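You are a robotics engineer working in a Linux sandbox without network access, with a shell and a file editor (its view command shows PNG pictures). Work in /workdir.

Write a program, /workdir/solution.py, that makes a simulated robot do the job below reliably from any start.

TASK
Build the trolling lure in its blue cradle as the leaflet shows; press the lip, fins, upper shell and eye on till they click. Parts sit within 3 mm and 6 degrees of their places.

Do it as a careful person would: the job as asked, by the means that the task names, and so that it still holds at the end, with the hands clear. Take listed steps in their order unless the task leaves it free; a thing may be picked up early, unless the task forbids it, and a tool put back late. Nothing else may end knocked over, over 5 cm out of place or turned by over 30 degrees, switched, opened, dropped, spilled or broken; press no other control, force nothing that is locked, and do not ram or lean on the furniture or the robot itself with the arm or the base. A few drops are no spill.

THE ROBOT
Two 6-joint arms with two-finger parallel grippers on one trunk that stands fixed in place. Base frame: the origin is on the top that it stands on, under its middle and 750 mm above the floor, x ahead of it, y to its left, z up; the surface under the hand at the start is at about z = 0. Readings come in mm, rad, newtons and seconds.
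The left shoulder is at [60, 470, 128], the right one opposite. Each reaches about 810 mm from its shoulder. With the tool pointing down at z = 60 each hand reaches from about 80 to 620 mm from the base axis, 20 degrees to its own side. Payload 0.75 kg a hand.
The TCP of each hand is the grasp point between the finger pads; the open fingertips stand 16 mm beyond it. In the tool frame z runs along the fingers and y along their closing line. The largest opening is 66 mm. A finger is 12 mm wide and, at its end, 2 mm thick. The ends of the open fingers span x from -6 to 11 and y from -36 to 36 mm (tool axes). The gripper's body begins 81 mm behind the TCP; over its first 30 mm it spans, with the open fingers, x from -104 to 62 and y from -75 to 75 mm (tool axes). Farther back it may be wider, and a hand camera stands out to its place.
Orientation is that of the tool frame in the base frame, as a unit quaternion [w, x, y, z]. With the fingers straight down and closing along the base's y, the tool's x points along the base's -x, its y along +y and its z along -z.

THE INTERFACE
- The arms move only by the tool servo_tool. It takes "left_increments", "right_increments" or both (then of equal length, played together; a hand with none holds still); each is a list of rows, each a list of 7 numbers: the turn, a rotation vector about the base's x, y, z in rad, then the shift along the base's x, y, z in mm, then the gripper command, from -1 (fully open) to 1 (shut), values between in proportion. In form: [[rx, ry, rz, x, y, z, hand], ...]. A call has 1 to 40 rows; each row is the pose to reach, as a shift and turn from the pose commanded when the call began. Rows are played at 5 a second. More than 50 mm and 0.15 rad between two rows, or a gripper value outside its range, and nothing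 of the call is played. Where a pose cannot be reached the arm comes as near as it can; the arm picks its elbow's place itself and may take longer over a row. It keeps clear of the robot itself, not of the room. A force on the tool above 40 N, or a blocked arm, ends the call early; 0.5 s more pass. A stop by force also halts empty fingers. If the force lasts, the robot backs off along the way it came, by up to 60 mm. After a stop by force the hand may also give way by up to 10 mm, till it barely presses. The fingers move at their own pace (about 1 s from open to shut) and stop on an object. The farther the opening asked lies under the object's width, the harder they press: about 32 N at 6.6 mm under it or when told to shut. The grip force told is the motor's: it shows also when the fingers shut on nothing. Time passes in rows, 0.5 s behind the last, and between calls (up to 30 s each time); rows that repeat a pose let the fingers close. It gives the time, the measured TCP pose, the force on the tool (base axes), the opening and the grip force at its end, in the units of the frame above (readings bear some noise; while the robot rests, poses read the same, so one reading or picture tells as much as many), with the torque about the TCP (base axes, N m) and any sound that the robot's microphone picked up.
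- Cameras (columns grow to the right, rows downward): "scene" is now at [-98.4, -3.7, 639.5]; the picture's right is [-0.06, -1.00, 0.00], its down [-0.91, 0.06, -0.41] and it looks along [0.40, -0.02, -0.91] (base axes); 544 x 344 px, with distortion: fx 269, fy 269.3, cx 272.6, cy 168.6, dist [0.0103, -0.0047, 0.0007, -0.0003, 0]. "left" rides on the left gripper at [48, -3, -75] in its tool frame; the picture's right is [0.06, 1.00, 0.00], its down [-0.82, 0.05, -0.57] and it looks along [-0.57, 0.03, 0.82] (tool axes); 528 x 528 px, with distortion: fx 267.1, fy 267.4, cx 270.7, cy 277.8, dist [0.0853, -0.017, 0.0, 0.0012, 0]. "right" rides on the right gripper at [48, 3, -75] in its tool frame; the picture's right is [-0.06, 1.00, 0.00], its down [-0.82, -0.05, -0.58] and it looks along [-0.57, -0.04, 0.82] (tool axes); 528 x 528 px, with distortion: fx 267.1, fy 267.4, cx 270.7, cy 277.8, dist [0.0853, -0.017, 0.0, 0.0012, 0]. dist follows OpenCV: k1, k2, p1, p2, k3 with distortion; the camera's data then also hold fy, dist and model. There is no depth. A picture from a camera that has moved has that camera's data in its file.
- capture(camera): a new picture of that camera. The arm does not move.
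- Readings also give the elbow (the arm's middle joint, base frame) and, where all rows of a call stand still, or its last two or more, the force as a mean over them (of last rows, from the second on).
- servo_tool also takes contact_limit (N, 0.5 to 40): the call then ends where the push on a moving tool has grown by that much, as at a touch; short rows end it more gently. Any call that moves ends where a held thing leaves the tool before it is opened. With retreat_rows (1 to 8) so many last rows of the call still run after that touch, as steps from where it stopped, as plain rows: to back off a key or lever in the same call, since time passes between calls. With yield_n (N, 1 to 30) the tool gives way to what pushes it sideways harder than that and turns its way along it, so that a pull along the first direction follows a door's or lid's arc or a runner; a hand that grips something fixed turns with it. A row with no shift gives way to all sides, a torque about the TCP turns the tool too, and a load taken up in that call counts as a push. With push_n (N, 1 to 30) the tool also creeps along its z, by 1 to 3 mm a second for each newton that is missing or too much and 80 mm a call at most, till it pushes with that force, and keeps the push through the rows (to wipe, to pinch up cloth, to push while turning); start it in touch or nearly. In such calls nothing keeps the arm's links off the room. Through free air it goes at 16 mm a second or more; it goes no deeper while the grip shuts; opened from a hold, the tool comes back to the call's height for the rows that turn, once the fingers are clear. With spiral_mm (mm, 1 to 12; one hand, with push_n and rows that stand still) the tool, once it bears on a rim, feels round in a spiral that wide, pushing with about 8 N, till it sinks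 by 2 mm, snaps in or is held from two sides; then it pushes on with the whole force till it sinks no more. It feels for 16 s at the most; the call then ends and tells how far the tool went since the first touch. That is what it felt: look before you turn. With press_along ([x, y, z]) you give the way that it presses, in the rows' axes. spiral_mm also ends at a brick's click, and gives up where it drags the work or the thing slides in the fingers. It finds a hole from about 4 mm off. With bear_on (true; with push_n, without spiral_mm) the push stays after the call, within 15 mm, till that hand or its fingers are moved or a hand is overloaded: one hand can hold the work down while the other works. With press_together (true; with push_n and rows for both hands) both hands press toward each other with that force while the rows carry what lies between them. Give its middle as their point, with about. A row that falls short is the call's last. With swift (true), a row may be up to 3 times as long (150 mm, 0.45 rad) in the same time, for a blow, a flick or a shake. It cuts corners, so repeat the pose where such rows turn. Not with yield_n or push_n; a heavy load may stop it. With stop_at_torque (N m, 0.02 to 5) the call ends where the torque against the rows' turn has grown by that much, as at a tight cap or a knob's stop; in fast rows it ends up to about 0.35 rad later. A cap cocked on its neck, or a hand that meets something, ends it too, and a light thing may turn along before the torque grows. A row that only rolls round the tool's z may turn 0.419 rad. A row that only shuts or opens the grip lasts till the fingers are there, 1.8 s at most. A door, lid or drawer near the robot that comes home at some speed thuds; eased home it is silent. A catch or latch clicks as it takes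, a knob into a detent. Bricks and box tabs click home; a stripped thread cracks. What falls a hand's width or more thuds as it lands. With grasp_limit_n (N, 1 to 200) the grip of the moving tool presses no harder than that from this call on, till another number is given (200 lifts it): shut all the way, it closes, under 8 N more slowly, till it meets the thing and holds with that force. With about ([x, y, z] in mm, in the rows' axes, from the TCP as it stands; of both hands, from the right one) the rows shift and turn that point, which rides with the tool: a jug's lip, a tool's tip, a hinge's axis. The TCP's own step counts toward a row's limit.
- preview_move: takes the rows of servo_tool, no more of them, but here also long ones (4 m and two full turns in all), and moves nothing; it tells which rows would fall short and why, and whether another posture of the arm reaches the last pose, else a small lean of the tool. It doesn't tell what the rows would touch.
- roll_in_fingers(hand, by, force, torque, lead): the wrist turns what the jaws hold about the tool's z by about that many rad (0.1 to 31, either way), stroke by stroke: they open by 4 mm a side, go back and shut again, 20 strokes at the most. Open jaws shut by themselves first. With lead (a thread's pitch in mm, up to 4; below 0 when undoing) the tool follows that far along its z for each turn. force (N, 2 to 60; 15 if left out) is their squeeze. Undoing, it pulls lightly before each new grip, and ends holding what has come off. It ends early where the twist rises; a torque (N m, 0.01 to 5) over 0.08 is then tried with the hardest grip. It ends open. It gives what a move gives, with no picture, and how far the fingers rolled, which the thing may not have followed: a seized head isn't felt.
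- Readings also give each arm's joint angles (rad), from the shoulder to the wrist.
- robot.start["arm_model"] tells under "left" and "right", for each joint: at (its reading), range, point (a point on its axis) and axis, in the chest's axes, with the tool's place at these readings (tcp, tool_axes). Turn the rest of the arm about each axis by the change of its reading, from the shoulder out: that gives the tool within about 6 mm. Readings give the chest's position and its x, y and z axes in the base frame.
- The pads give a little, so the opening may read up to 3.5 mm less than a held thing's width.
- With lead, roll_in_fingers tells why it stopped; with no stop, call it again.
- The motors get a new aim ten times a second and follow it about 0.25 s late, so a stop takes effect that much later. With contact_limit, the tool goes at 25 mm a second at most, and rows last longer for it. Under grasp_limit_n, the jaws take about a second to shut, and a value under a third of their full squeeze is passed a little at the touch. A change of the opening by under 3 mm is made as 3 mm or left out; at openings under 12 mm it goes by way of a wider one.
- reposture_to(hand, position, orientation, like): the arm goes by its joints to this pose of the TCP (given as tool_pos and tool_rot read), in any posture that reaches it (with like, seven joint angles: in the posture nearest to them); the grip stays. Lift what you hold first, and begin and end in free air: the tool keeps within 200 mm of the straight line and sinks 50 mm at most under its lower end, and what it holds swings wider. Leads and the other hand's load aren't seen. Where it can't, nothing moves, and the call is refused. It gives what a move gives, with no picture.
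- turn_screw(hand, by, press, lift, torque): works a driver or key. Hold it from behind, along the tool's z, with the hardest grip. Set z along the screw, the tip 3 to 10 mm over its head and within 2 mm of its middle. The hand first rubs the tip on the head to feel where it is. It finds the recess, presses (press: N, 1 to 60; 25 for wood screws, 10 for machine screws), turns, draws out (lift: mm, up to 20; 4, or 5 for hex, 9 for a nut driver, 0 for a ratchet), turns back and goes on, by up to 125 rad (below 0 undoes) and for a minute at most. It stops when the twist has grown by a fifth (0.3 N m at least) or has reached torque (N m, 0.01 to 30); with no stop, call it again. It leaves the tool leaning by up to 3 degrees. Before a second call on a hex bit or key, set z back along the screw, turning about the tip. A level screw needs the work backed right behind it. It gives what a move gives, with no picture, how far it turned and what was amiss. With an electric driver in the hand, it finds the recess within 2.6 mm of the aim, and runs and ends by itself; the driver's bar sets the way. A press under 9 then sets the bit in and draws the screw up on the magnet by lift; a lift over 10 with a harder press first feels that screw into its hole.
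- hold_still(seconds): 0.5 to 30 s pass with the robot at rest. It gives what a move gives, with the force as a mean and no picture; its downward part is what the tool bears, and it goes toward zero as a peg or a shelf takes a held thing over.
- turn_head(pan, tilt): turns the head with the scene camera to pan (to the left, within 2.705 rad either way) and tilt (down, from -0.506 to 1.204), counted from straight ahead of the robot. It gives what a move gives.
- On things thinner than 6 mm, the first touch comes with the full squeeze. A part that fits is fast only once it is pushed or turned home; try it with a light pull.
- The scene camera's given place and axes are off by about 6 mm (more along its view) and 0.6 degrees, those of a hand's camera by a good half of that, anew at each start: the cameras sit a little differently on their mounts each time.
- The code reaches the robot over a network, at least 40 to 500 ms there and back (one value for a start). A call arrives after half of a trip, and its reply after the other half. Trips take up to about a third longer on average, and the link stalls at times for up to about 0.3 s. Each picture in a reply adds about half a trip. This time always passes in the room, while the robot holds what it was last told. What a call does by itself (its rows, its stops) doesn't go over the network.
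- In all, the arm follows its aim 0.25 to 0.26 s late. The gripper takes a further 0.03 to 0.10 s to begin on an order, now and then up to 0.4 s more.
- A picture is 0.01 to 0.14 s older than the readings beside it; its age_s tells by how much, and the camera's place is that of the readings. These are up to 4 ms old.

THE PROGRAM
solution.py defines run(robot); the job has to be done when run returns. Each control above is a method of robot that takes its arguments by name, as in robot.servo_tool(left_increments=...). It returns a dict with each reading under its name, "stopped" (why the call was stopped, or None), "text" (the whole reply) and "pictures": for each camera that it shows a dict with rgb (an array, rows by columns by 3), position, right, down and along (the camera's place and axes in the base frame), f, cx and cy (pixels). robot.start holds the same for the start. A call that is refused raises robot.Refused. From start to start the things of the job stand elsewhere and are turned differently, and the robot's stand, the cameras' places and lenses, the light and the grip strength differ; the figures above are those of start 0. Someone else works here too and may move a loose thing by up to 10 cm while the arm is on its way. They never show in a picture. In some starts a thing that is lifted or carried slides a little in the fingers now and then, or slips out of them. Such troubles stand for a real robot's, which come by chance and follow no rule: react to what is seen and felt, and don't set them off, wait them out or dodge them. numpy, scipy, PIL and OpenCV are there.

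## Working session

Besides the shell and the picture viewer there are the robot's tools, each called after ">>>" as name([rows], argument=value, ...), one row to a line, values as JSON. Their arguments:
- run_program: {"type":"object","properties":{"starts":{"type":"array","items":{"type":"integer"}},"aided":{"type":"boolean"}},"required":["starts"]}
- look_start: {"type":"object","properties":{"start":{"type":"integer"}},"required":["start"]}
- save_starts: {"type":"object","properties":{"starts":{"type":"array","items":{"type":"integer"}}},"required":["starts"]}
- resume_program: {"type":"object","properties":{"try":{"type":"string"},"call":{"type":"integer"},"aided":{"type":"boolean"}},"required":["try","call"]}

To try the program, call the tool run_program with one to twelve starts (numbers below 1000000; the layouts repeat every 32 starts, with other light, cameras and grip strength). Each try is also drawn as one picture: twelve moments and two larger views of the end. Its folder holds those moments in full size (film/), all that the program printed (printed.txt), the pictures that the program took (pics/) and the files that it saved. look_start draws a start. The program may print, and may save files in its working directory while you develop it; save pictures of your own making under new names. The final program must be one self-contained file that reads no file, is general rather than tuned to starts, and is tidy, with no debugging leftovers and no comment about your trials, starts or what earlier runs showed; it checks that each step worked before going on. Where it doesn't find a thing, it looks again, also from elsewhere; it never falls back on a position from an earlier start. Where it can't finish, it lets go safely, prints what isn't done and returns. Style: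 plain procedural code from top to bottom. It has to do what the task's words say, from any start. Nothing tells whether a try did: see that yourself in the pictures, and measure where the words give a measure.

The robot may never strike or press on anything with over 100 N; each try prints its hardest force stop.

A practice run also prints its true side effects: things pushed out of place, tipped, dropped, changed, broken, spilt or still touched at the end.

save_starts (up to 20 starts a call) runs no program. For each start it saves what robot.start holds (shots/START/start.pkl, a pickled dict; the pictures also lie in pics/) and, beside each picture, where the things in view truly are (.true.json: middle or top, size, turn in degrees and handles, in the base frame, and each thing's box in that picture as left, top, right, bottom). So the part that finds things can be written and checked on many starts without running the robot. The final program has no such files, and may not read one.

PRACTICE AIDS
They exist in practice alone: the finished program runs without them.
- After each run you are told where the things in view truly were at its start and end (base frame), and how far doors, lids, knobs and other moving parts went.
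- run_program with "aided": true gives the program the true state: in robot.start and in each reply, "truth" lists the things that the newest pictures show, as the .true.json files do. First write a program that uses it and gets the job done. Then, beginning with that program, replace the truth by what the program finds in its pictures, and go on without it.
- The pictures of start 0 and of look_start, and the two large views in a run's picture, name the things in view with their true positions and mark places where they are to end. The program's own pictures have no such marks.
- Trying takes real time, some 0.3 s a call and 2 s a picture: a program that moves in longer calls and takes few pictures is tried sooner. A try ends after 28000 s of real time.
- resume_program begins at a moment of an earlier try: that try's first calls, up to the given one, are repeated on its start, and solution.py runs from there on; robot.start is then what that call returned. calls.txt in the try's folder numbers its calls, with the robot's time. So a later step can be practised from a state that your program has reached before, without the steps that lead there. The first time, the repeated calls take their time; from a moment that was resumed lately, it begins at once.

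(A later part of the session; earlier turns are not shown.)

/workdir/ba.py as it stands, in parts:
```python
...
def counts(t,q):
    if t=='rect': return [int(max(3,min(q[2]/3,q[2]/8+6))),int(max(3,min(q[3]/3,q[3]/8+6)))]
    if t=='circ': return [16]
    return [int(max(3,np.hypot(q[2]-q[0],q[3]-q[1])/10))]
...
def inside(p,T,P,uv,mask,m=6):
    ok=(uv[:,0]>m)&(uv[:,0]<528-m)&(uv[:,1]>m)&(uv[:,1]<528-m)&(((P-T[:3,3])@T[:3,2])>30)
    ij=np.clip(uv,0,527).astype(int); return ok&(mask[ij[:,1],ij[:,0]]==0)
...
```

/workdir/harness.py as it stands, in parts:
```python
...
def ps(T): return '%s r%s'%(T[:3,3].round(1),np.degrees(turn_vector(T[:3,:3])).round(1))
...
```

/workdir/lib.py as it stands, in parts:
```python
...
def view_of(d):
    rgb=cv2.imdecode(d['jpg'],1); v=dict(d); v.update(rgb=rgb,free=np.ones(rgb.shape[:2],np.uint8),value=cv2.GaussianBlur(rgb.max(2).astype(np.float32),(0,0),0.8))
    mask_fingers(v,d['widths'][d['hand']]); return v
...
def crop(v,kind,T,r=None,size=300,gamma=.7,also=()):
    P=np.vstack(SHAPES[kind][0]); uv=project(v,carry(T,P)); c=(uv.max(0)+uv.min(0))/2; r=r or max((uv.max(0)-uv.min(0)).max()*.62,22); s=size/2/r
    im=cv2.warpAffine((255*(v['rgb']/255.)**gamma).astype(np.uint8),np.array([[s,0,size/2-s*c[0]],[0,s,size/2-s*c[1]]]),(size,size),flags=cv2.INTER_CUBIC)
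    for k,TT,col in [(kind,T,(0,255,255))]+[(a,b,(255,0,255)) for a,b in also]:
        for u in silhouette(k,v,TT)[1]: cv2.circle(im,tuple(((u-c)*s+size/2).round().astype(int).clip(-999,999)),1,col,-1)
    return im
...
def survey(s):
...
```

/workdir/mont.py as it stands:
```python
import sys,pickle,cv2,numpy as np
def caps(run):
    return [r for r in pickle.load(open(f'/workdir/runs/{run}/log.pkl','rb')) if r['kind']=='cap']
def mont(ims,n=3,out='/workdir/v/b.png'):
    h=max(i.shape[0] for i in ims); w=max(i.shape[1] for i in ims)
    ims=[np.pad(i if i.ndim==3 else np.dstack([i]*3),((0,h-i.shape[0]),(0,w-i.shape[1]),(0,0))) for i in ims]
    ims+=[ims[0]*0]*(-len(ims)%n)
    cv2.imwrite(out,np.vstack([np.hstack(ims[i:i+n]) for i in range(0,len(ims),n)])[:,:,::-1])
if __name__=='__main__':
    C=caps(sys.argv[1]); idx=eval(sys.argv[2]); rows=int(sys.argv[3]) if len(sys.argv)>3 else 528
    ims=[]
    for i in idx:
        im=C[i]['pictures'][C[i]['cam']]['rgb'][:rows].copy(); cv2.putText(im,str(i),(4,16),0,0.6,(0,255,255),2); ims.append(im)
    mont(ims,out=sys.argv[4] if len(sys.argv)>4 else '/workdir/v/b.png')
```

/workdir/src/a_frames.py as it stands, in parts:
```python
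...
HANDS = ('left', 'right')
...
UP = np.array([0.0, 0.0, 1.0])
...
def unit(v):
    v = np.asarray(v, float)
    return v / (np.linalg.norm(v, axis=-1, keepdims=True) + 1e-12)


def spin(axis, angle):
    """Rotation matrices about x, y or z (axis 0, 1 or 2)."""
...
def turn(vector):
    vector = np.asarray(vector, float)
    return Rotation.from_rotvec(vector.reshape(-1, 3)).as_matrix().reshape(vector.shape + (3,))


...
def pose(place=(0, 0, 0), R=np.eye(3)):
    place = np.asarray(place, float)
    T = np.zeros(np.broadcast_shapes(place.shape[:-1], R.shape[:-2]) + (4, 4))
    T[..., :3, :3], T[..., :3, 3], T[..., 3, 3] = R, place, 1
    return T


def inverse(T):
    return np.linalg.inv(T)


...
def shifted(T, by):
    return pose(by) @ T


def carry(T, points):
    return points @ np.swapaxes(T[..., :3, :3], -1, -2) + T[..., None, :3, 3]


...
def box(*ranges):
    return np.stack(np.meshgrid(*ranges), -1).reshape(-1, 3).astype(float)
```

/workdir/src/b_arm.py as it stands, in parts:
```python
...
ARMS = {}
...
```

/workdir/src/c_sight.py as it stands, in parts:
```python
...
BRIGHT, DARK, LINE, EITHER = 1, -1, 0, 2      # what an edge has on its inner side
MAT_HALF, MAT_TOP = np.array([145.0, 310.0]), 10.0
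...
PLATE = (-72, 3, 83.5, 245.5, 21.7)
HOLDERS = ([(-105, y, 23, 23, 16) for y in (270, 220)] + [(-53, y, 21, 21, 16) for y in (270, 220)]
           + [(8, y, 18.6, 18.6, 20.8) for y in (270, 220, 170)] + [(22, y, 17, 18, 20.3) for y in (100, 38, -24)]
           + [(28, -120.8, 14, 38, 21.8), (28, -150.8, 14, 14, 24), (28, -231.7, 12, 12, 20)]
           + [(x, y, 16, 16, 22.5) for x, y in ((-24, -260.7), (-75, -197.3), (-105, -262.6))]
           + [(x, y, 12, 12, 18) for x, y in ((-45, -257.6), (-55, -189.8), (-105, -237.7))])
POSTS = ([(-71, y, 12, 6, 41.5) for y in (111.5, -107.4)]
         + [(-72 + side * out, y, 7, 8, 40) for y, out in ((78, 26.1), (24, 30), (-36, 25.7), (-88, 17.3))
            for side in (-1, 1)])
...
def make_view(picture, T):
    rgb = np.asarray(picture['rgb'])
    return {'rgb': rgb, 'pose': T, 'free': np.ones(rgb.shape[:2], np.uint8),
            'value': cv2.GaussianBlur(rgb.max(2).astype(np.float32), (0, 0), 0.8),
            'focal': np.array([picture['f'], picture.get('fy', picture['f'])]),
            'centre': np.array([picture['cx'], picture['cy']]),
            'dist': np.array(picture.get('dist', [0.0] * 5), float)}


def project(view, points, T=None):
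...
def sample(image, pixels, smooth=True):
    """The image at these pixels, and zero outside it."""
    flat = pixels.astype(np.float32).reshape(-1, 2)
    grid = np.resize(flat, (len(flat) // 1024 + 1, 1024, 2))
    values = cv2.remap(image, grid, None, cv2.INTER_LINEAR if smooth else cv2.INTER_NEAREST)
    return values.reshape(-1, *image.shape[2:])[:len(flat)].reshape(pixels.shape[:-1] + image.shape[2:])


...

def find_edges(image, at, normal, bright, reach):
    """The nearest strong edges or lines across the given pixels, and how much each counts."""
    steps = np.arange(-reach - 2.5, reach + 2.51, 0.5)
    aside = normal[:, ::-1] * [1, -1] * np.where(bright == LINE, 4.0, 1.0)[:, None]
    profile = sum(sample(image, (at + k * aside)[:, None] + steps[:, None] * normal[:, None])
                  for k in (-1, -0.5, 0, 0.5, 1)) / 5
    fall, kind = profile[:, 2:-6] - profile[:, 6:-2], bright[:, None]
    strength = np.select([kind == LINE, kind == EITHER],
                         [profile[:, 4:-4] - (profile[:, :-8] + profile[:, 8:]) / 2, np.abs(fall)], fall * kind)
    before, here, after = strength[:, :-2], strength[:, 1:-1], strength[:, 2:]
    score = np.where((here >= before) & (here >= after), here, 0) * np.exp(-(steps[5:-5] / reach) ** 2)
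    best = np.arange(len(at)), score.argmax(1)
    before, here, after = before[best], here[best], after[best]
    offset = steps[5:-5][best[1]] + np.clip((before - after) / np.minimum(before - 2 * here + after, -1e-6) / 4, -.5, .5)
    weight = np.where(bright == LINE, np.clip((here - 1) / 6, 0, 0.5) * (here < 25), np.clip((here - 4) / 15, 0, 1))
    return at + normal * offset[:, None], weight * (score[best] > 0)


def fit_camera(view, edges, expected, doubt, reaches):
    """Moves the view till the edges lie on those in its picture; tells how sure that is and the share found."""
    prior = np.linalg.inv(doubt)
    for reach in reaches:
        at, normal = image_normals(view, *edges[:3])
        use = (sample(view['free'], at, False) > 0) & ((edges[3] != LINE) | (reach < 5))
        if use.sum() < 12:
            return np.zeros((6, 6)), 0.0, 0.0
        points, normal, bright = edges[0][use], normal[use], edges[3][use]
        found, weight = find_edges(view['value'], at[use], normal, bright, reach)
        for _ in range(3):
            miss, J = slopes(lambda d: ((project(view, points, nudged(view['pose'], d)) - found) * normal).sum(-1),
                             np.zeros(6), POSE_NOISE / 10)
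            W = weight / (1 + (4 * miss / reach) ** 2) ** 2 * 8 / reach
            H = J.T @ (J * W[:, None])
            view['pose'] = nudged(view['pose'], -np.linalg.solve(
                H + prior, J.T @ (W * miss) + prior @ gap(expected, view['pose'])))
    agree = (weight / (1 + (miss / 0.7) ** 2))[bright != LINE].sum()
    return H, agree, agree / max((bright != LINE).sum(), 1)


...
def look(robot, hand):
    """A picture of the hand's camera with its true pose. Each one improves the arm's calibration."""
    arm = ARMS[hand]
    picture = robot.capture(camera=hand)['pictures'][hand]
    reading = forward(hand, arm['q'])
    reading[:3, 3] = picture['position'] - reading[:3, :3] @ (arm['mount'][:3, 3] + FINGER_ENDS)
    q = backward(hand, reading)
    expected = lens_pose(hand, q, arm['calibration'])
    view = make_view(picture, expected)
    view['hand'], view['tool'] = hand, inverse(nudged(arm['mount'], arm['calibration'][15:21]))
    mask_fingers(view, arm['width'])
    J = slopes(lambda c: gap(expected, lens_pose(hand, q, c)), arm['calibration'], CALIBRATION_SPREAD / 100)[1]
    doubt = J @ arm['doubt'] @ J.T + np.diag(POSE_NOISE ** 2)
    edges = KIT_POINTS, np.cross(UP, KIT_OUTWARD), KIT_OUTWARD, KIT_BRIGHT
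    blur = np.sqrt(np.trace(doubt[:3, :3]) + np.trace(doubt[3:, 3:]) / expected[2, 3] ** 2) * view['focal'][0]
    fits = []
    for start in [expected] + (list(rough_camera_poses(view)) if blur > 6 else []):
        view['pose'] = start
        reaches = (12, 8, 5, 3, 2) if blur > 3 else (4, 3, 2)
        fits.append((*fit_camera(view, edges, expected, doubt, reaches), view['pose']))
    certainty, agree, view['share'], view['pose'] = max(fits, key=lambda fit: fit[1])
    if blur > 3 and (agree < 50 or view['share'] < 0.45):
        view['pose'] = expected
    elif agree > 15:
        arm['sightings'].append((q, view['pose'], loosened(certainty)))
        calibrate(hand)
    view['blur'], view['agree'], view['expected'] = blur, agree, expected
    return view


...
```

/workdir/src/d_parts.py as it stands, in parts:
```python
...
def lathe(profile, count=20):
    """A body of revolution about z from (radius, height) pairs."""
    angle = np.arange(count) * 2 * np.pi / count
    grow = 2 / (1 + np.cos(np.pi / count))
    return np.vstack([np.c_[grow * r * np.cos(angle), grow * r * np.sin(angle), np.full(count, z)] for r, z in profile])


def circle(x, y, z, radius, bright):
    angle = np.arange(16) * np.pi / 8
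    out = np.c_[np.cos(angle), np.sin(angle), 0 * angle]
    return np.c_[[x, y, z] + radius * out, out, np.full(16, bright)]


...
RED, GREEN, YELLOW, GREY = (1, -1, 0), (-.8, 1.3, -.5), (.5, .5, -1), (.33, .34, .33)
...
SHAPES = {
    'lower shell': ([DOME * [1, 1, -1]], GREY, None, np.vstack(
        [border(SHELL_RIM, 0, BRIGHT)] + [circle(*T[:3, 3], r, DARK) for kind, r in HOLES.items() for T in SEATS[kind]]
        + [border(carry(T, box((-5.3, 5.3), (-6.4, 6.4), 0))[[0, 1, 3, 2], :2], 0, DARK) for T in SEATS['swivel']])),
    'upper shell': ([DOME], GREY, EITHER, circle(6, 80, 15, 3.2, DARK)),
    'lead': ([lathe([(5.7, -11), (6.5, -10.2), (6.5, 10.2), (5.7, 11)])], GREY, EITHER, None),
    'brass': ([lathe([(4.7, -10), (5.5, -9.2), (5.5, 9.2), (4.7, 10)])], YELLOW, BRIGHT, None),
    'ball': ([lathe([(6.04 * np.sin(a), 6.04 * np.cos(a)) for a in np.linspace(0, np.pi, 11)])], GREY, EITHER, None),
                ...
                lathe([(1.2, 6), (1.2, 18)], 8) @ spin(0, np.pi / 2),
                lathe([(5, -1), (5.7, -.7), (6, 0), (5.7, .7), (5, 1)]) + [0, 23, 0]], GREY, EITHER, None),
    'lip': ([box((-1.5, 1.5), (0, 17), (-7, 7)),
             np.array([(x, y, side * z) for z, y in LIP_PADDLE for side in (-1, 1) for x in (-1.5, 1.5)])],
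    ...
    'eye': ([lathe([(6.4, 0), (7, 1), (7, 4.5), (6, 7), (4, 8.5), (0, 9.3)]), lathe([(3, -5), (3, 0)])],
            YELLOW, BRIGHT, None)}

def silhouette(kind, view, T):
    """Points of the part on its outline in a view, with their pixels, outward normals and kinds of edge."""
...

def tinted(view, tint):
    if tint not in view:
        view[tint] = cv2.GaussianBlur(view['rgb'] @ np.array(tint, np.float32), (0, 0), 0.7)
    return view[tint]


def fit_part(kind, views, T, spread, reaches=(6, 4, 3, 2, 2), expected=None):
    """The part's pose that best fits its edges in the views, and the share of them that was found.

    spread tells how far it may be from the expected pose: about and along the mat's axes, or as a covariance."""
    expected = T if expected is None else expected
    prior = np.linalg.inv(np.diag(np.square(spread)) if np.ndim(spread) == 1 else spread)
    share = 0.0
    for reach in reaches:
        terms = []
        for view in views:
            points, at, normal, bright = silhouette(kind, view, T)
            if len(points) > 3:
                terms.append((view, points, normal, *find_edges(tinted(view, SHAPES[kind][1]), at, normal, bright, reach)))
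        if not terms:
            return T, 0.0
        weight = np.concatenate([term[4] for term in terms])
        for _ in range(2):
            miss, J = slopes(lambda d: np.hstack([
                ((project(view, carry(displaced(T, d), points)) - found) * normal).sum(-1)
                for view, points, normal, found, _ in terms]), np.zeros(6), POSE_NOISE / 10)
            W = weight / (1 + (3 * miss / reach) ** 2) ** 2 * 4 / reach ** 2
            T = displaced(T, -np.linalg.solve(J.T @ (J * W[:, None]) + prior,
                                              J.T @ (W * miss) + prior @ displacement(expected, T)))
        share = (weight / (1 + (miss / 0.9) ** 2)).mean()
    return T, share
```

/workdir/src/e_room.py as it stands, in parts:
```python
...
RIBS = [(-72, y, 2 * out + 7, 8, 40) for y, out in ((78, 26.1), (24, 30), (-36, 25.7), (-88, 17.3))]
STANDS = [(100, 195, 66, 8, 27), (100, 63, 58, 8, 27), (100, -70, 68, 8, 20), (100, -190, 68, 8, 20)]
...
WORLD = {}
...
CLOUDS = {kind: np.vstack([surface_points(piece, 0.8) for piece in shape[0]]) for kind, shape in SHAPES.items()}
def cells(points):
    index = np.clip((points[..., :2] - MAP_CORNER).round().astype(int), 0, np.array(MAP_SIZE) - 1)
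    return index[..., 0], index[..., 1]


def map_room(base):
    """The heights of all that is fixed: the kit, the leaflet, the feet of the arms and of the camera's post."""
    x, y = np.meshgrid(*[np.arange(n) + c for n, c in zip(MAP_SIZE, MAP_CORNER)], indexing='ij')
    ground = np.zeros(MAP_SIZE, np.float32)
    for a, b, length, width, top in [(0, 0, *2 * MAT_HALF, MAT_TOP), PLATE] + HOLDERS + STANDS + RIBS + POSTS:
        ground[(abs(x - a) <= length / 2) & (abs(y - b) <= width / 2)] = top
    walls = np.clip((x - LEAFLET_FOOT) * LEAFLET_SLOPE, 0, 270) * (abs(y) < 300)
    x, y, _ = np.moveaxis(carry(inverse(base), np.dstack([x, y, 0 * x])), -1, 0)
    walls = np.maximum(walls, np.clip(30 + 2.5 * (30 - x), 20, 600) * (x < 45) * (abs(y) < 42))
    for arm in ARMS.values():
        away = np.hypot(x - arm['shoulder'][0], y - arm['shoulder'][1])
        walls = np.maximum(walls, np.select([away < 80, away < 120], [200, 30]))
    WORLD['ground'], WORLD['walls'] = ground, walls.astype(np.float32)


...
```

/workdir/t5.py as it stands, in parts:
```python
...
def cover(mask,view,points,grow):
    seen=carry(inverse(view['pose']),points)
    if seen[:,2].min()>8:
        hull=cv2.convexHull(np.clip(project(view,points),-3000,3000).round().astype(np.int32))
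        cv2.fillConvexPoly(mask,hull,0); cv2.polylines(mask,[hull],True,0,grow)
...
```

View /workdir/v/b.png

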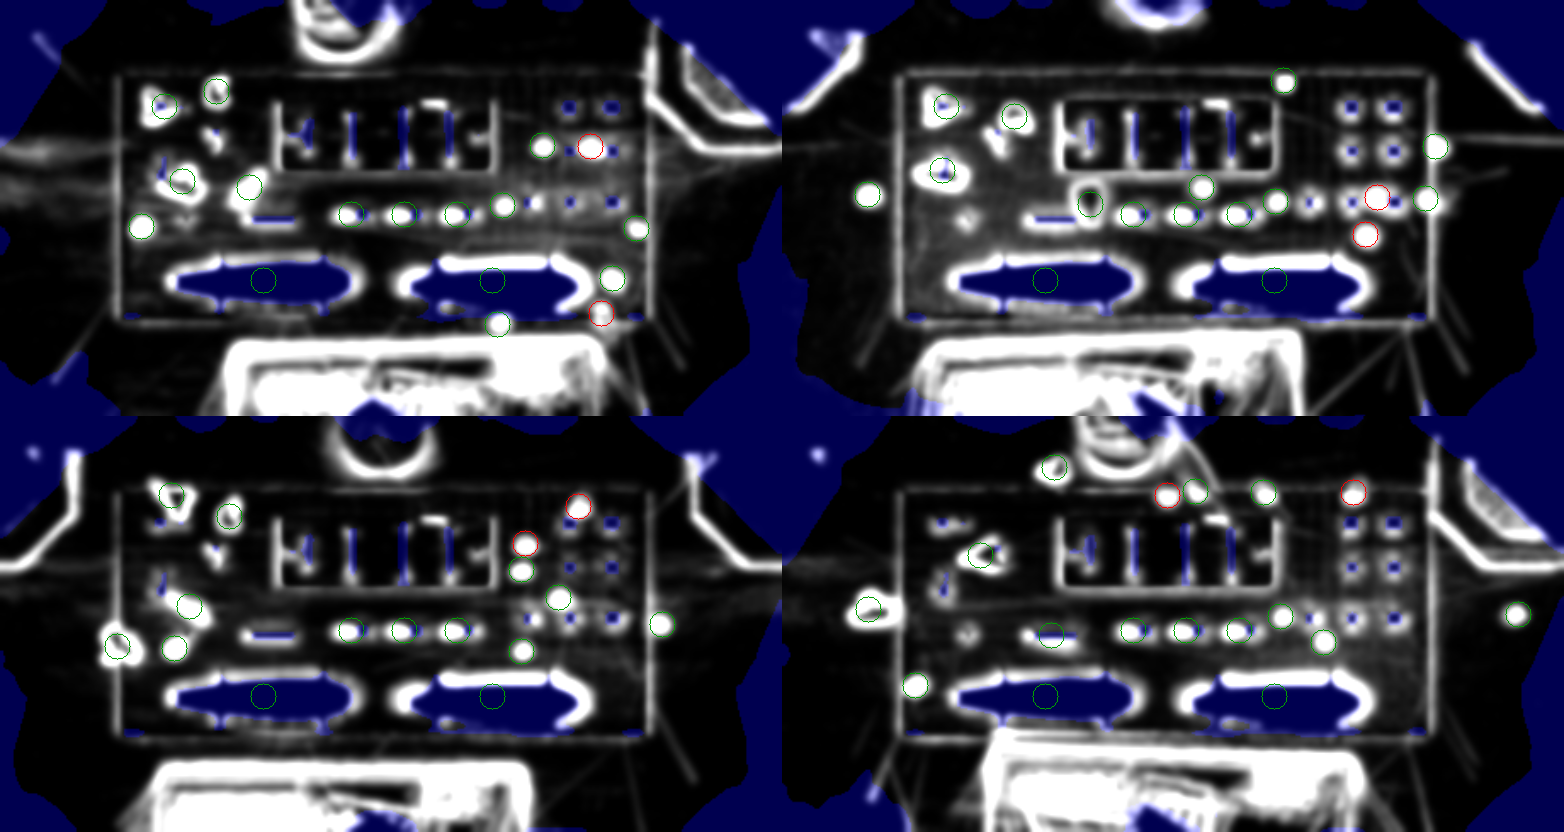

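```bash
cd /workdir; python3 - <<'E'
s=open('src/c_sight.py').read()
s=s.replace("""            'value': cv2.GaussianBlur(rgb.max(2).astype(np.float32), (0, 0), 0.8),
""","""            'smooth': cv2.GaussianBlur(rgb.astype(np.uint16) * 64, (0, 0), 0.7),
""")
a=s.index("def find_edges"); b=s.index("    before, here, after = strength")
s=s[:a]+'''def colours(view, pixels):
    return sample(view['smooth'], pixels) / np.float32(64)


def contrast(inside, outside, bright, tint):
    """How well the colours on two sides suit a kind of edge. Without a tint the strongest channel counts."""
    step = inside.max(-1) - outside.max(-1) if tint is None else (inside - outside) @ np.float32(tint)
    return np.where(bright == EITHER, np.sqrt(np.square(inside - outside).mean(-1)), step * bright)


def find_edges(view, at, normal, bright, reach, tint=None):
    """The nearest strong edges or lines across the given pixels, and how much each counts."""
    steps = np.arange(-reach - 2.5, reach + 2.51, 0.5)
    aside = normal[:, ::-1] * [1, -1] * np.where(bright == LINE, 4.0, 1.0)[:, None]
    profile = sum(colours(view, (at + k * aside)[:, None] + steps[:, None] * normal[:, None])
                  for k in (-1, -0.5, 0, 0.5, 1)) / 5
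    profile *= 60 / (profile.mean((1, 2), keepdims=True) + 12)
    value = profile.max(-1)
    strength = np.where(bright[:, None] == LINE, value[:, 4:-4] - (value[:, :-8] + value[:, 8:]) / 2,
                        contrast(profile[:, 2:-6], profile[:, 6:-2], bright[:, None], tint))
'''+s[b:]
s=s.replace("find_edges(view['value'], at[use]","find_edges(view, at[use]")
s=s.replace("    view['blur'], view['agree'], view['expected'] = blur, agree, expected\n","")
open('src/c_sight.py','w').write(s)
s=open('src/d_parts.py').read()
a=s.index("def tinted"); b=s.index("def fit_part")
s=s[:a]+s[b:]
s=s.replace("find_edges(tinted(view, SHAPES[kind][1]), at, normal, bright, reach)","find_edges(view, at, normal, bright, reach, SHAPES[kind][1])")
open('src/d_parts.py','w').write(s)
s=open('lib.py').read()
s=s.replace("value=cv2.GaussianBlur(rgb.max(2).astype(np.float32),(0,0),0.8)","smooth=cv2.GaussianBlur(rgb.astype(np.uint16)*64,(0,0),0.7)")
open('lib.py','w').write(s)
E
cat > t6.py <<'E'
from lib import *
# colour statistics + close crops of each kind
rows={}; ims={}
for s in range(32,48):
    V,th=survey(s)
    for v in V:
        G=carry(np.eye(4),box(np.arange(-140,140,10),np.arange(-300,300,10),10)); uv=project(v,G); ok=(sample(v['free'],uv,False)>0)&(carry(inverse(v['pose']),G)[:,2]>30)
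        v['grey']=np.median(np.log(colours(v,uv[ok])+6),0)
    for k,c,t in th:
        if k=='eye' and s==32: print(t)
        if 'shell' in k: continue
        vs=[v for v in V if sample(cv2.erode(v['free'],np.ones((25,25))),project(v,c[None]),False)[0]>0 and carry(inverse(v['pose']),c[None])[0,2]>30]
        if not vs: print(s,k,c,'unseen'); continue
        vs.sort(key=lambda v:np.linalg.norm(v['pose'][:3,3]-c))
        for v in vs[:3]:
            uv=project(v,c+box((-3,0,3),(-3,0,3),(0,))); l=np.median(np.log(colours(v,uv)+6),0)-v['grey']
            rows.setdefault(k,[]).append([l[0]-l[1],(l[0]+l[1])/2-l[2],l.mean(),len(vs)])
        v=vs[0]; u=project(v,c[None])[0]; r=14*267/np.linalg.norm(v['pose'][:3,3]-c); sc=50/r
        ims.setdefault(k,[]).append(cv2.warpAffine((255*(v['rgb']/255.)**.7).astype(np.uint8),np.array([[sc,0,50-sc*u[0]],[0,sc,50-sc*u[1]]]),(100,100),flags=cv2.INTER_CUBIC))
for k,r in rows.items(): print(k,len(r),*np.percentile(r,[2,10,50,90,98],axis=0).T)
mont([im for k in ('lead','brass','ball','eye','swivel') for im in (ims[k][::len(ims[k])//16 or 1]+[ims[k][0]*0]*16)[:16]],16)
E
python3 t6.py
```

```text
{'name': 'lure eye', 'centre': [193.0, -399.0, 7.0], 'size': [14.0, 14.0, 14.0], 'yaw': 156.0, 'tilt': 0, 'foot_top_z': [0.0, 14.0]}
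lead 96 [-0.07 -0.05  0.    0.04  0.08] [-0.13 -0.08 -0.03  0.03  0.07] [-1.13 -0.79  0.11  0.84  0.95] [ 4.   4.   5.5 10.  11. ]
brass 96 [-0.09 -0.02  0.35  0.43  0.45] [-0.02  0.17  1.13  1.44  1.6 ] [-1.39 -0.97 -0.13  1.13  1.37] [ 3.  4.  7. 10. 10.]
ball 144 [-0.04 -0.    0.06  0.11  0.15] [0.02 0.07 0.15 0.24 0.29] [-0.21 -0.05  0.32  0.61  0.89] [ 3.86  5.   10.   13.   14.  ]
swivel 144 [-0.01  0.01  0.1   0.32  0.37] [-0.05 -0.01  0.08  0.46  0.59] [-0.61 -0.45 -0.16  0.15  0.35] [ 6.  8. 10. 12. 12.]
lip 48 [-0.14 -0.09  0.02  0.2   0.23] [-0.25 -0.11  0.08  0.39  0.48] [-0.82 -0.68 -0.25  0.69  1.38] [ 8.  9. 10. 12. 12.]
tail fin 48 [0.39 0.71 1.03 1.2  1.29] [0.37 0.68 1.03 1.33 1.48] [0.16 0.25 0.42 0.72 0.83] [4. 4. 6. 8. 9.]
back fin 48 [-1.18 -1.11 -0.97 -0.55 -0.4 ] [0.08 0.15 0.26 0.36 0.39] [-0.99 -0.71 -0.3   0.17  0.58] [ 5.  6.  8. 10. 12.]
belly fin 48 [0.62 0.81 1.39 1.7  1.75] [0.24 0.33 0.64 0.86 0.93] [-0.19  0.01  0.3   0.74  0.82] [ 3.  4.  5.  9. 13.]
eye 48 [0.06 0.19 0.33 0.38 0.4 ] [0.98 1.12 1.35 1.55 1.6 ] [-0.5  -0.16  0.23  0.44  0.47] [ 5.  7.  9. 11. 12.]
```

View /workdir/v/b.png

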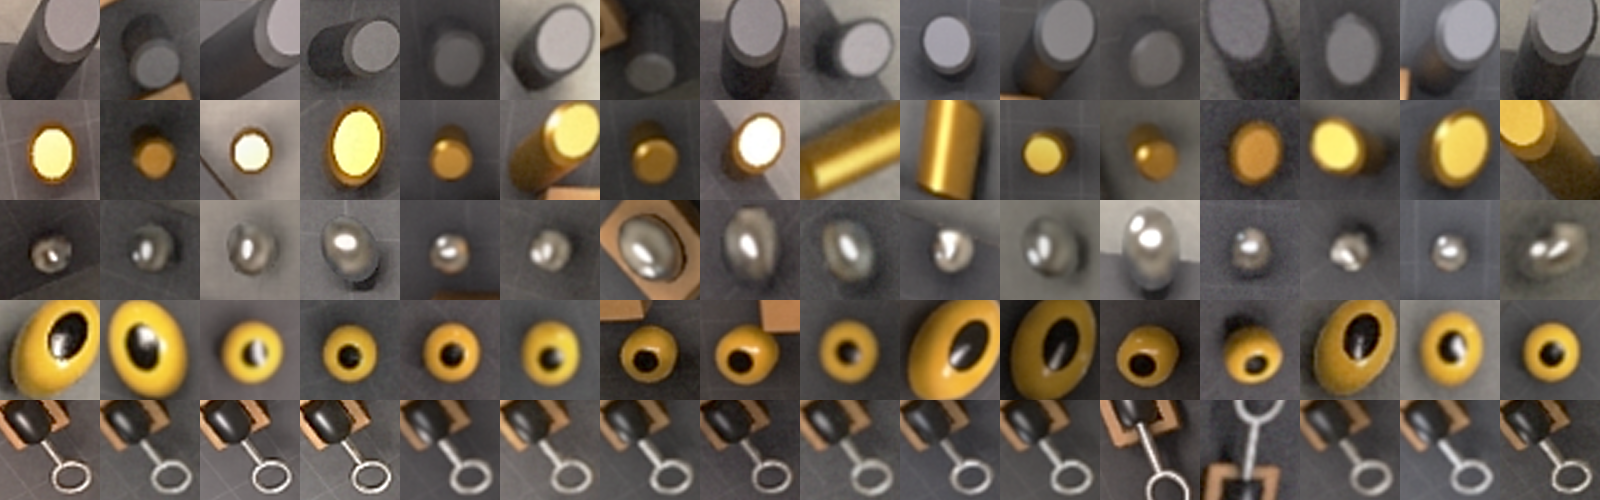

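```bash
cd /workdir; python3 - <<'E'
s=open('src/d_parts.py').read()
s=s.replace("""'lead': ([lathe([(5.7, -11), (6.5, -10.2), (6.5, 10.2), (5.7, 11)])], GREY, EITHER, None),""",
"""'lead': ([lathe([(5.4, -11), (6.5, -9.9), (6.5, 9.9), (5.4, 11)])], GREY, EITHER, circle(0, 0, 11, 5.4, BRIGHT)),""")
s=s.replace("""'brass': ([lathe([(4.7, -10), (5.5, -9.2), (5.5, 9.2), (4.7, 10)])], YELLOW, BRIGHT, None),""",
"""'brass': ([lathe([(4.5, -10), (5.5, -9), (5.5, 9), (4.5, 10)])], YELLOW, BRIGHT, circle(0, 0, 10, 4.5, EITHER)),""")
s=s.replace("""            YELLOW, BRIGHT, None)}""","""            YELLOW, BRIGHT, circle(0, 0, 8.8, 3.2, DARK))}""")
s=s.replace("""+ [0, 23, 0]], GREY, EITHER, None),""","""+ [0, 23, 0]], GREY, EITHER,
               circle(0, 23, 0, 4, EITHER)),""")
open('src/d_parts.py','w').write(s)
s=open('src/e_room.py').read()
s=s.replace("""    walls = np.maximum(walls, np.clip(30 + 2.5 * (30 - x), 20, 600) * (x < 45) * (abs(y) < 42))
""","""    post = np.clip(2.5 * (40 - x), 0, 600) * (abs(y) < 36)
    walls = np.max([walls, post, 12 * (np.hypot(x + 6, y) < 54)], axis=0)
""")
open('src/e_room.py','w').write(s)
E
cat > src/f_finding.py <<'E'


# ---------------------------------------------------------------- finding the parts

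# The colours a kind may have, against the mat's grey: log red over green, and log yellow over blue.
HUES = {'belly fin': (.7, 3, .1, 1.05), 'tail fin': (.6, 1.6, .6, 2.5), 'back fin': (-3, -.35, -.2, .8),
        'brass': (-.1, .55, .7, 3), 'eye': (-.1, .55, .7, 3), 'lead': (-.2, .2, -.3, .3), 'ball': (-.2, .25, -.2, .45),
        'swivel': (-.2, .25, -.3, .4), 'lip': (-.3, .15, -.35, .3), 'lower shell': (-.15, .3, -.1, .6),
        'upper shell': (-.6, 1.2, .8, 4)}
YAWS = spin(2, np.radians(np.arange(0, 360, 15)))
FLIP, ON_SIDE = spin(0, np.pi), spin(1, np.pi / 2)


def on_peg(toward):
    """A fin lies on its peg and on its blade's edge, with either face up."""
    tipped = [turn(0.17 * np.cross(UP, face @ unit(toward))) @ face for face in (np.eye(3), FLIP)]
    return np.vstack([YAWS @ R for R in tipped])


RESTING = {'ball': YAWS[:1], 'lead': np.vstack([YAWS[:1], YAWS[:12] @ ON_SIDE]),
           'brass': np.vstack([YAWS[:1], YAWS[:12] @ ON_SIDE]), 'swivel': YAWS @ spin(0, -0.12),
           'eye': np.vstack([YAWS[:1], [FLIP], YAWS[::2] @ spin(1, 0.75), YAWS[::2] @ spin(1, 2.0)]),
           'lip': np.vstack([YAWS @ ON_SIDE, YAWS]), 'tail fin': on_peg((0, -1, 0))[:24],
           'belly fin': on_peg((-1, -.3, 0)), 'back fin': on_peg((1, 0, 0)),
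           'lower shell': np.vstack([YAWS, YAWS @ FLIP]), 'upper shell': np.vstack([YAWS, YAWS @ FLIP])}
# Where the kit's holders take the parts.
HOMES = {'lower shell': [pose((100, 129, 34))], 'upper shell': [pose((100, -140, 20))],
         'lead': [pose((-105, y, 21)) for y in (270, 220)], 'brass': [pose((-53, y, 20)) for y in (270, 220)],
         'ball': [pose((8, y, 24)) for y in (270, 220, 170)],
         'swivel': [pose((22, y, 23), spin(2, np.pi)) for y in (100, 38, -24)],
         'lip': [pose((28, -157.8, 31))], 'eye': [pose((28, -231.7, 20))]}
MIDDLES = {kind: (cloud.min(0) + cloud.max(0)) / 2 for kind, cloud in CLOUDS.items()}
RADII = {kind: np.linalg.norm(cloud - MIDDLES[kind], axis=1).max() for kind, cloud in CLOUDS.items()}


def middle(kind, T):
    return carry(T, MIDDLES[kind][None])[..., 0, :]


def learn_grey(hand, views):
    spots = box(np.arange(-5, 60, 10), np.arange(-300, 300, 10), MAT_TOP)
    found = [colours(view, project(view, spots))[in_sight(view, spots)] for view in views]
    ARMS[hand]['grey'] = np.median(np.log(np.vstack(found) + 6), axis=0)


def in_sight(view, points):
    ahead = unit(points - view['pose'][:3, 3]) @ view['pose'][:3, 2] > 0.55
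    return ahead & (sample(view['free'], project(view, points), False) > 0)


def has_hue(kind, view, rgb):
    red, green, blue = np.moveaxis(np.log(rgb + np.float32(6)) - ARMS[view['hand']]['grey'].astype(np.float32), -1, 0)
    low, high, dull, vivid = HUES[kind]
    return (low < red - green) & (red - green < high) & (dull < (red + green) / 2 - blue) & ((red + green) / 2 - blue < vivid)


def blot(mask, view, points, grow):
    """Clears the mask where the hull of these points shows."""
    if carry(inverse(view['pose']), points)[:, 2].min() > 8:
        hull = cv2.convexHull(np.clip(project(view, points), -3000, 3000).round().astype(np.int32))
        cv2.fillConvexPoly(mask, hull, 0)
        cv2.polylines(mask, [hull], True, 0, grow)


def without(view, parts, grow=3):
    """The view, less what these parts cover."""
    free = view['free'].copy()
    for part in parts:
        for piece in SHAPES[part['kind']][0]:
            blot(free, view, carry(part['pose'], piece), grow)
    return dict(view, free=free)


def kit_blocks():
    """The kit's fixed things, and the rims of the mat and the cradle, as small blocks."""
    tops = [(*top, MAT_TOP) for top in HOLDERS + STANDS + RIBS + POSTS]
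    for x, y, length, width, top, bottom in ((*PLATE, MAT_TOP), (0, 0, *2 * MAT_HALF, MAT_TOP, 0)):
        for side in (-.5, .5):
            for k in np.arange(-.45, .5, .1):
                tops += [(x + side * length, y + k * width, 0, width / 10, top, bottom),
                         (x + k * length, y + side * width, length / 10, 0, top, bottom)]
    return [box((x - a / 2, x + a / 2), (y - b / 2, y + b / 2), heights) for x, y, a, b, *heights in tops]


KIT_BLOCKS = kit_blocks()


def floor_at(places):
    on_plate = (np.abs(places[..., :2] - PLATE[:2]) < np.array(PLATE[2:4]) / 2).all(-1)
    return np.where(on_plate, PLATE[4], MAT_TOP * (np.abs(places[..., :2]) < MAT_HALF).all(-1))


def unexplained(views, kinds, known, spots):
    """For each kind a map over the spots, of its colour or, if it is grey, of edges that nothing known explains."""
    sums, weights = dict.fromkeys(kinds, 0), 0
    for view in views:
        free = without(view, known, 10)['free']
        for block in KIT_BLOCKS:
            blot(free, view, block, 7)
        plain = cv2.morphologyEx(view['smooth'], cv2.MORPH_OPEN, np.ones((3, 3)))
        plain = cv2.GaussianBlur(np.log(plain / np.float32(64) + 12), (0, 0), 0.8)
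        edges = np.sqrt((cv2.Sobel(plain, cv2.CV_32F, 1, 0) ** 2 + cv2.Sobel(plain, cv2.CV_32F, 0, 1) ** 2).mean(2)) / 8
        pixels = project(view, spots)
        weight = in_sight(dict(view, free=free), spots) * np.minimum(
            150 / np.linalg.norm(spots - view['pose'][:3, 3], axis=-1), 1) ** 2
        weights = weights + weight
        for kind in kinds:
            sums[kind] = sums[kind] + weight * (np.clip((sample(edges, pixels) - .015) / .05, 0, 1)
                                                if HUES[kind][0] < 0 < HUES[kind][1] and HUES[kind][2] < 0
                                                else has_hue(kind, view, colours(view, pixels)))
    blurs = {kind: max(RADII[kind] / 6, 2.2) for kind in kinds}
    return {kind: cv2.GaussianBlur(sums[kind], (0, 0), blur) / (cv2.GaussianBlur(weights, (0, 0), blur) + 0.1)
            for kind, blur in blurs.items()}


def best_views(views, place, count=4):
    """The nearest views that show a place, from differing sides."""
    around = place + box((-7, 7), (-7, 7), (0,))
    showing = [view for view in views if in_sight(view, around).sum() >= 3]
    chosen = []
    for view in sorted(showing, key=lambda view: np.linalg.norm(view['pose'][:3, 3] - place)):
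        if all(np.linalg.norm(view['pose'][:3, 3] - other['pose'][:3, 3]) > 15 for other in chosen):
            chosen.append(view)
    return chosen[:count]


def slide_over(kind, views, T, shifts):
    """The best of these shifts of a pose, by the edges under its outline, and its score."""
    total, count = 0, 10
    for view in views:
        _, at, normal, bright = silhouette(kind, view, T)
        every = len(at) // 30 + 1
        at, normal, bright = at[::every], normal[::every], bright[::every]
        moved = at + (project(view, middle(kind, T) + shifts) - project(view, middle(kind, T)[None]))[:, None]
        if len(at):
            apart = 1.5 + RADII[kind] / 20
            inside, outside = colours(view, moved - apart * normal), colours(view, moved + apart * normal)
            step = contrast(inside, outside, bright, SHAPES[kind][1]) * 60 / ((inside + outside).mean(-1) / 2 + 12)
            total, count = total + np.clip(step / 20, -0.3, 1).sum(1), count + len(at)
    return (total.max() / count, shifted(T, shifts[total.argmax()])) if count > 10 else (0.0, T)


def likeness(kind, views, T):
    """The share of the part's body that shows the part's colour; a ball must also shine."""
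    body = carry(T, np.vstack([piece.mean(0) + 0.7 * (piece - piece.mean(0)) for piece in SHAPES[kind][0]]))
    seen = [(view, colours(view, project(view, body))[in_sight(view, body)]) for view in views]
    return np.concatenate([has_hue(kind, view, rgb) for view, rgb in seen] + [[0]]).mean()


def tried_at(kind, views, place):
    """The poses in which a part of this kind might lie at a place."""
    size = RADII[kind]
    reach = np.linspace(-1, 1, 7) * max(size / 3, 4.5)
    shifts = box(reach, reach, (0, 6, 12) if 'fin' in kind else (0,))
    tries = []
    for R in RESTING[kind]:
        T = pose(place - R @ MIDDLES[kind], R)
        T[2, 3] = floor_at(place) - (CLOUDS[kind] @ R[2]).min()
        tries.append(slide_over(kind, views, T, shifts))
    tries.sort(key=lambda tried: -tried[0])
    return [T for score, T in tries[:4 if size > 20 else 2] if score > 0.2]


def settled(kind, views, T):
    """A part's pose fitted from a rough one, and its score."""
    turning = 0.3 if RADII[kind] > 15 else 0.1
    T, share = fit_part(kind, views, T, [turning] * 3 + [6] * 3, (8, 6, 4, 3, 2) if RADII[kind] > 15 else (4, 3, 2, 2))
    return share, likeness(kind, views, T), T


def candidates(views, kinds, known, around, radius):
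    xs, ys = (np.arange(c - r, c + r, 2.0) for c, r in zip(around, radius))
    spots = np.stack([*np.meshgrid(xs, ys, indexing='ij'), np.zeros((len(xs), len(ys)))], -1)
    spots[..., 2] = floor_at(spots) + 8
    open_table = cv2.dilate(WORLD['walls'][cells(spots)], np.ones((3, 3))) == 0
    found = []
    for kind, level in unexplained(views, kinds, known, spots).items():
        level = (level * open_table).astype(np.float32)
        peaks = np.argwhere((level == cv2.dilate(level, np.ones((7, 7)))) & (level > 0.12))
        peaks = peaks[np.argsort(-level[tuple(peaks.T)])][:(25 if RADII[kind] < 15 else 4)]
        for place in spots[tuple(peaks.T)]:
            near = best_views(views, place)
            found += [(kind, *settled(kind, near, T)) for T in tried_at(kind, near, place)]
    return found
E
cat > t7.py <<'E'
from lib import *
import types
def prep(s):
    V,th=survey(s); map_room(ARMS['left']['base'])
    for h in HANDS: learn_grey(h,[v for v in V if v['hand']==h])
    return V,th
if __name__=='__main__':
  out={}
  for s in eval(sys.argv[1]):
    V,th=prep(s); t=time.time()
    known=[{'kind':k,'pose':T} for k in ('lower shell','upper shell','swivel') for T in HOMES[k]]
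    F=candidates(V,['tail fin','belly fin','back fin','eye','brass','ball','lead','lip'],known,(0,0),(240,460))
    for k in ('lead','brass','ball','lip','eye','swivel','lower shell','upper shell'):
        for T in HOMES[k]: F.append((k,*settled(k,best_views(V,middle(k,T)),T)))
    print('start',s,'%.1fs'%(time.time()-t),len(F)); out[s]=F
    for k in SHAPES:
        good=[];bad=[]
        for kk,c,_ in th:
            if kk==k:
                m=[f for f in F if f[0]==k and np.linalg.norm(middle(k,f[3])-c)<(4 if RADII[k]<15 else 8)]
                good.append('%.2f/%.2f'%max(m,key=lambda f:f[1]*f[2])[1:3] if m else 'MISS%s'%c.astype(int))
        bad=[f for f in F if f[0]==k and not any(kk==k and np.linalg.norm(middle(k,f[3])-c)<RADII[k] for kk,c,_ in th)]
        bad.sort(key=lambda f:-f[1]*f[2]); near=lambda f:min(th,key=lambda t:np.linalg.norm(t[1]-middle(k,f[3])))
        print('  ',k,*good,'| bad',*['%.2f/%.2f(%s)'%(f[1],f[2],near(f)[0] if np.linalg.norm(near(f)[1]-middle(k,f[3]))<18 else middle(k,f[3]).astype(int)) for f in bad[:2]])
E
python3 t7.py 32,33,41,45
```

```text
start 32 6.5s 141
   lower shell 0.85/1.00 | bad
   upper shell 0.74/0.69 | bad
   lead 0.81/1.00 0.81/1.00 | bad 0.28/0.98([117 228  15]) 0.28/1.00([ 166 -145    3])
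   brass 0.45/0.37 0.45/0.73 | bad 0.34/0.56(eye) 0.20/0.42(eye)
   ball 0.29/1.00 0.26/1.00 0.39/1.00 | bad 0.52/1.00(lead) 0.45/1.00(lead)
   swivel 0.71/0.99 0.73/0.93 0.75/0.98 | bad
   lip MISS[ -13 -170   26] | bad 0.37/0.99([ 175 -185   15]) 0.34/0.99([ 175 -185   15])
   belly fin 0.66/0.97 | bad 0.41/0.41(tail fin) 0.21/0.39(tail fin)
   back fin 0.75/0.98 | bad
   tail fin 0.77/0.69 | bad 0.21/0.76(belly fin) 0.23/0.16(belly fin)
   eye 0.56/0.59 | bad 0.20/0.60(brass) 0.14/0.43(brass)
start 33 6.4s 141
   lower shell 0.90/1.00 | bad
   upper shell 0.75/0.71 | bad
   lead 0.57/1.00 0.53/1.00 | bad 0.39/0.74([-104  219   25]) 0.30/0.85([ 80 173  18])
   brass 0.55/0.91 0.61/0.23 | bad 0.44/0.74(eye) 0.22/0.56(eye)
   ball 0.27/1.00 0.28/1.00 0.33/1.00 | bad 0.44/0.96(lead) 0.40/1.00(lead)
   swivel 0.76/0.98 0.75/0.96 0.76/0.95 | bad
   lip MISS[ -10 -157   26] | bad 0.47/0.95([173 144  20]) 0.42/0.83([174 144  20])
   belly fin 0.73/0.74 | bad 0.33/0.62(tail fin) 0.28/0.63(tail fin)
   back fin 0.75/1.00 | bad
   tail fin 0.73/0.43 | bad 0.31/0.22(belly fin) 0.31/0.22(belly fin)
   eye 0.80/0.76 | bad 0.24/0.78(brass) 0.24/0.75(brass)
start 41 5.6s 137
   lower shell 0.91/1.00 | bad
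   upper shell 0.75/0.74 | bad
   lead 0.48/1.00 0.60/1.00 | bad 0.32/1.00([168 142   1]) 0.28/1.00([ 80 128  20])
   brass 0.47/0.89 0.60/0.82 | bad 0.33/0.87(eye) 0.23/0.54(eye)
   ball 0.31/1.00 0.58/0.96 0.28/0.99 | bad 0.37/1.00(lead) 0.35/0.91(lead)
   swivel 0.75/0.99 0.75/0.98 0.75/0.98 | bad
   lip MISS[   5 -170   26] | bad 0.35/0.93([ 75 185  43]) 0.32/0.93([ 75 180  39])
   belly fin 0.74/1.00 | bad 0.25/0.03(tail fin) 0.20/0.02([-133 -286   14])
   back fin 0.72/1.00 | bad
   tail fin 0.75/0.99 | bad 0.24/0.59(belly fin) 0.14/0.23(belly fin)
   eye 0.82/0.78 | bad 0.36/0.98(brass) 0.35/0.98(brass)
start 45 6.3s 145
   lower shell 0.89/1.00 | bad
   upper shell 0.83/0.70 | bad
   lead 0.43/1.00 MISS[  2 250  21] | bad 0.35/0.93([107  28  23]) 0.40/0.74([-104  219   25])
   brass 0.55/0.93 0.58/0.97 | bad 0.45/0.70(eye) 0.32/0.48(eye)
   ball 0.26/1.00 0.26/1.00 0.30/1.00 | bad 0.42/1.00(lead) 0.27/1.00([171 143   4])
   swivel 0.77/0.99 0.74/0.96 0.79/0.99 | bad
   lip MISS[ 10 -87  12] | bad 0.37/0.78([167  65  15]) 0.31/0.84([ 75 166  32])
   belly fin 0.77/1.00 | bad 0.27/0.62(tail fin) 0.30/0.53(tail fin)
   back fin 0.72/0.99 | bad
   tail fin 0.69/0.98 | bad 0.17/0.19(belly fin) 0.20/0.09(belly fin)
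   eye 0.83/0.79 | bad 0.26/0.79(brass) 0.26/0.78(brass)
```

```bash
cd /workdir; cat > t8.py <<'E'
from t7 import *
ims=[]
for s in (33,45):
    V,th=prep(s)
    for k in ('lower shell','upper shell'):
        T=settled(k,V,HOMES[k][0])[2]; print(k,ps(T))
        vs=[v for v in V if in_sight(v,carry(T,box((-20,20),(-60,0,60),0))).sum()>=4]; vs.sort(key=lambda v:v['pose'][0,3])
        v=vs[0]; P=np.vstack(SHAPES[k][0]); im=crop(v,k,T,r=110,size=520,gamma=.55)
        uv=project(v,carry(T,P)); c=(uv.max(0)+uv.min(0))/2; sc=260/110
        cv2.polylines(im,[cv2.convexHull(((uv-c)*sc+260).astype(np.int32))],True,(255,0,255),1); ims.append(im)
    vs=sorted([v for v in V if in_sight(v,box(175,(-200,-100,0,100,200),0)).sum()>=2],key=lambda v:-v['pose'][0,3])
    ims.append(vs[0]['rgb'][:520,:520])
mont(ims,3)
E
python3 t8.py
```

```text
lower shell [100.1 129.   34.1] r[-0.  -0.2 -0. ]
upper shell [ 100.7 -139.9   21.1] r[ 0.1 -3.4 -0.3]
lower shell [100.1 129.   34.2] r[-0.1 -0.2 -0.1]
upper shell [ 100.6 -139.9   21.3] r[ 0.1 -3.1 -0.3]
```

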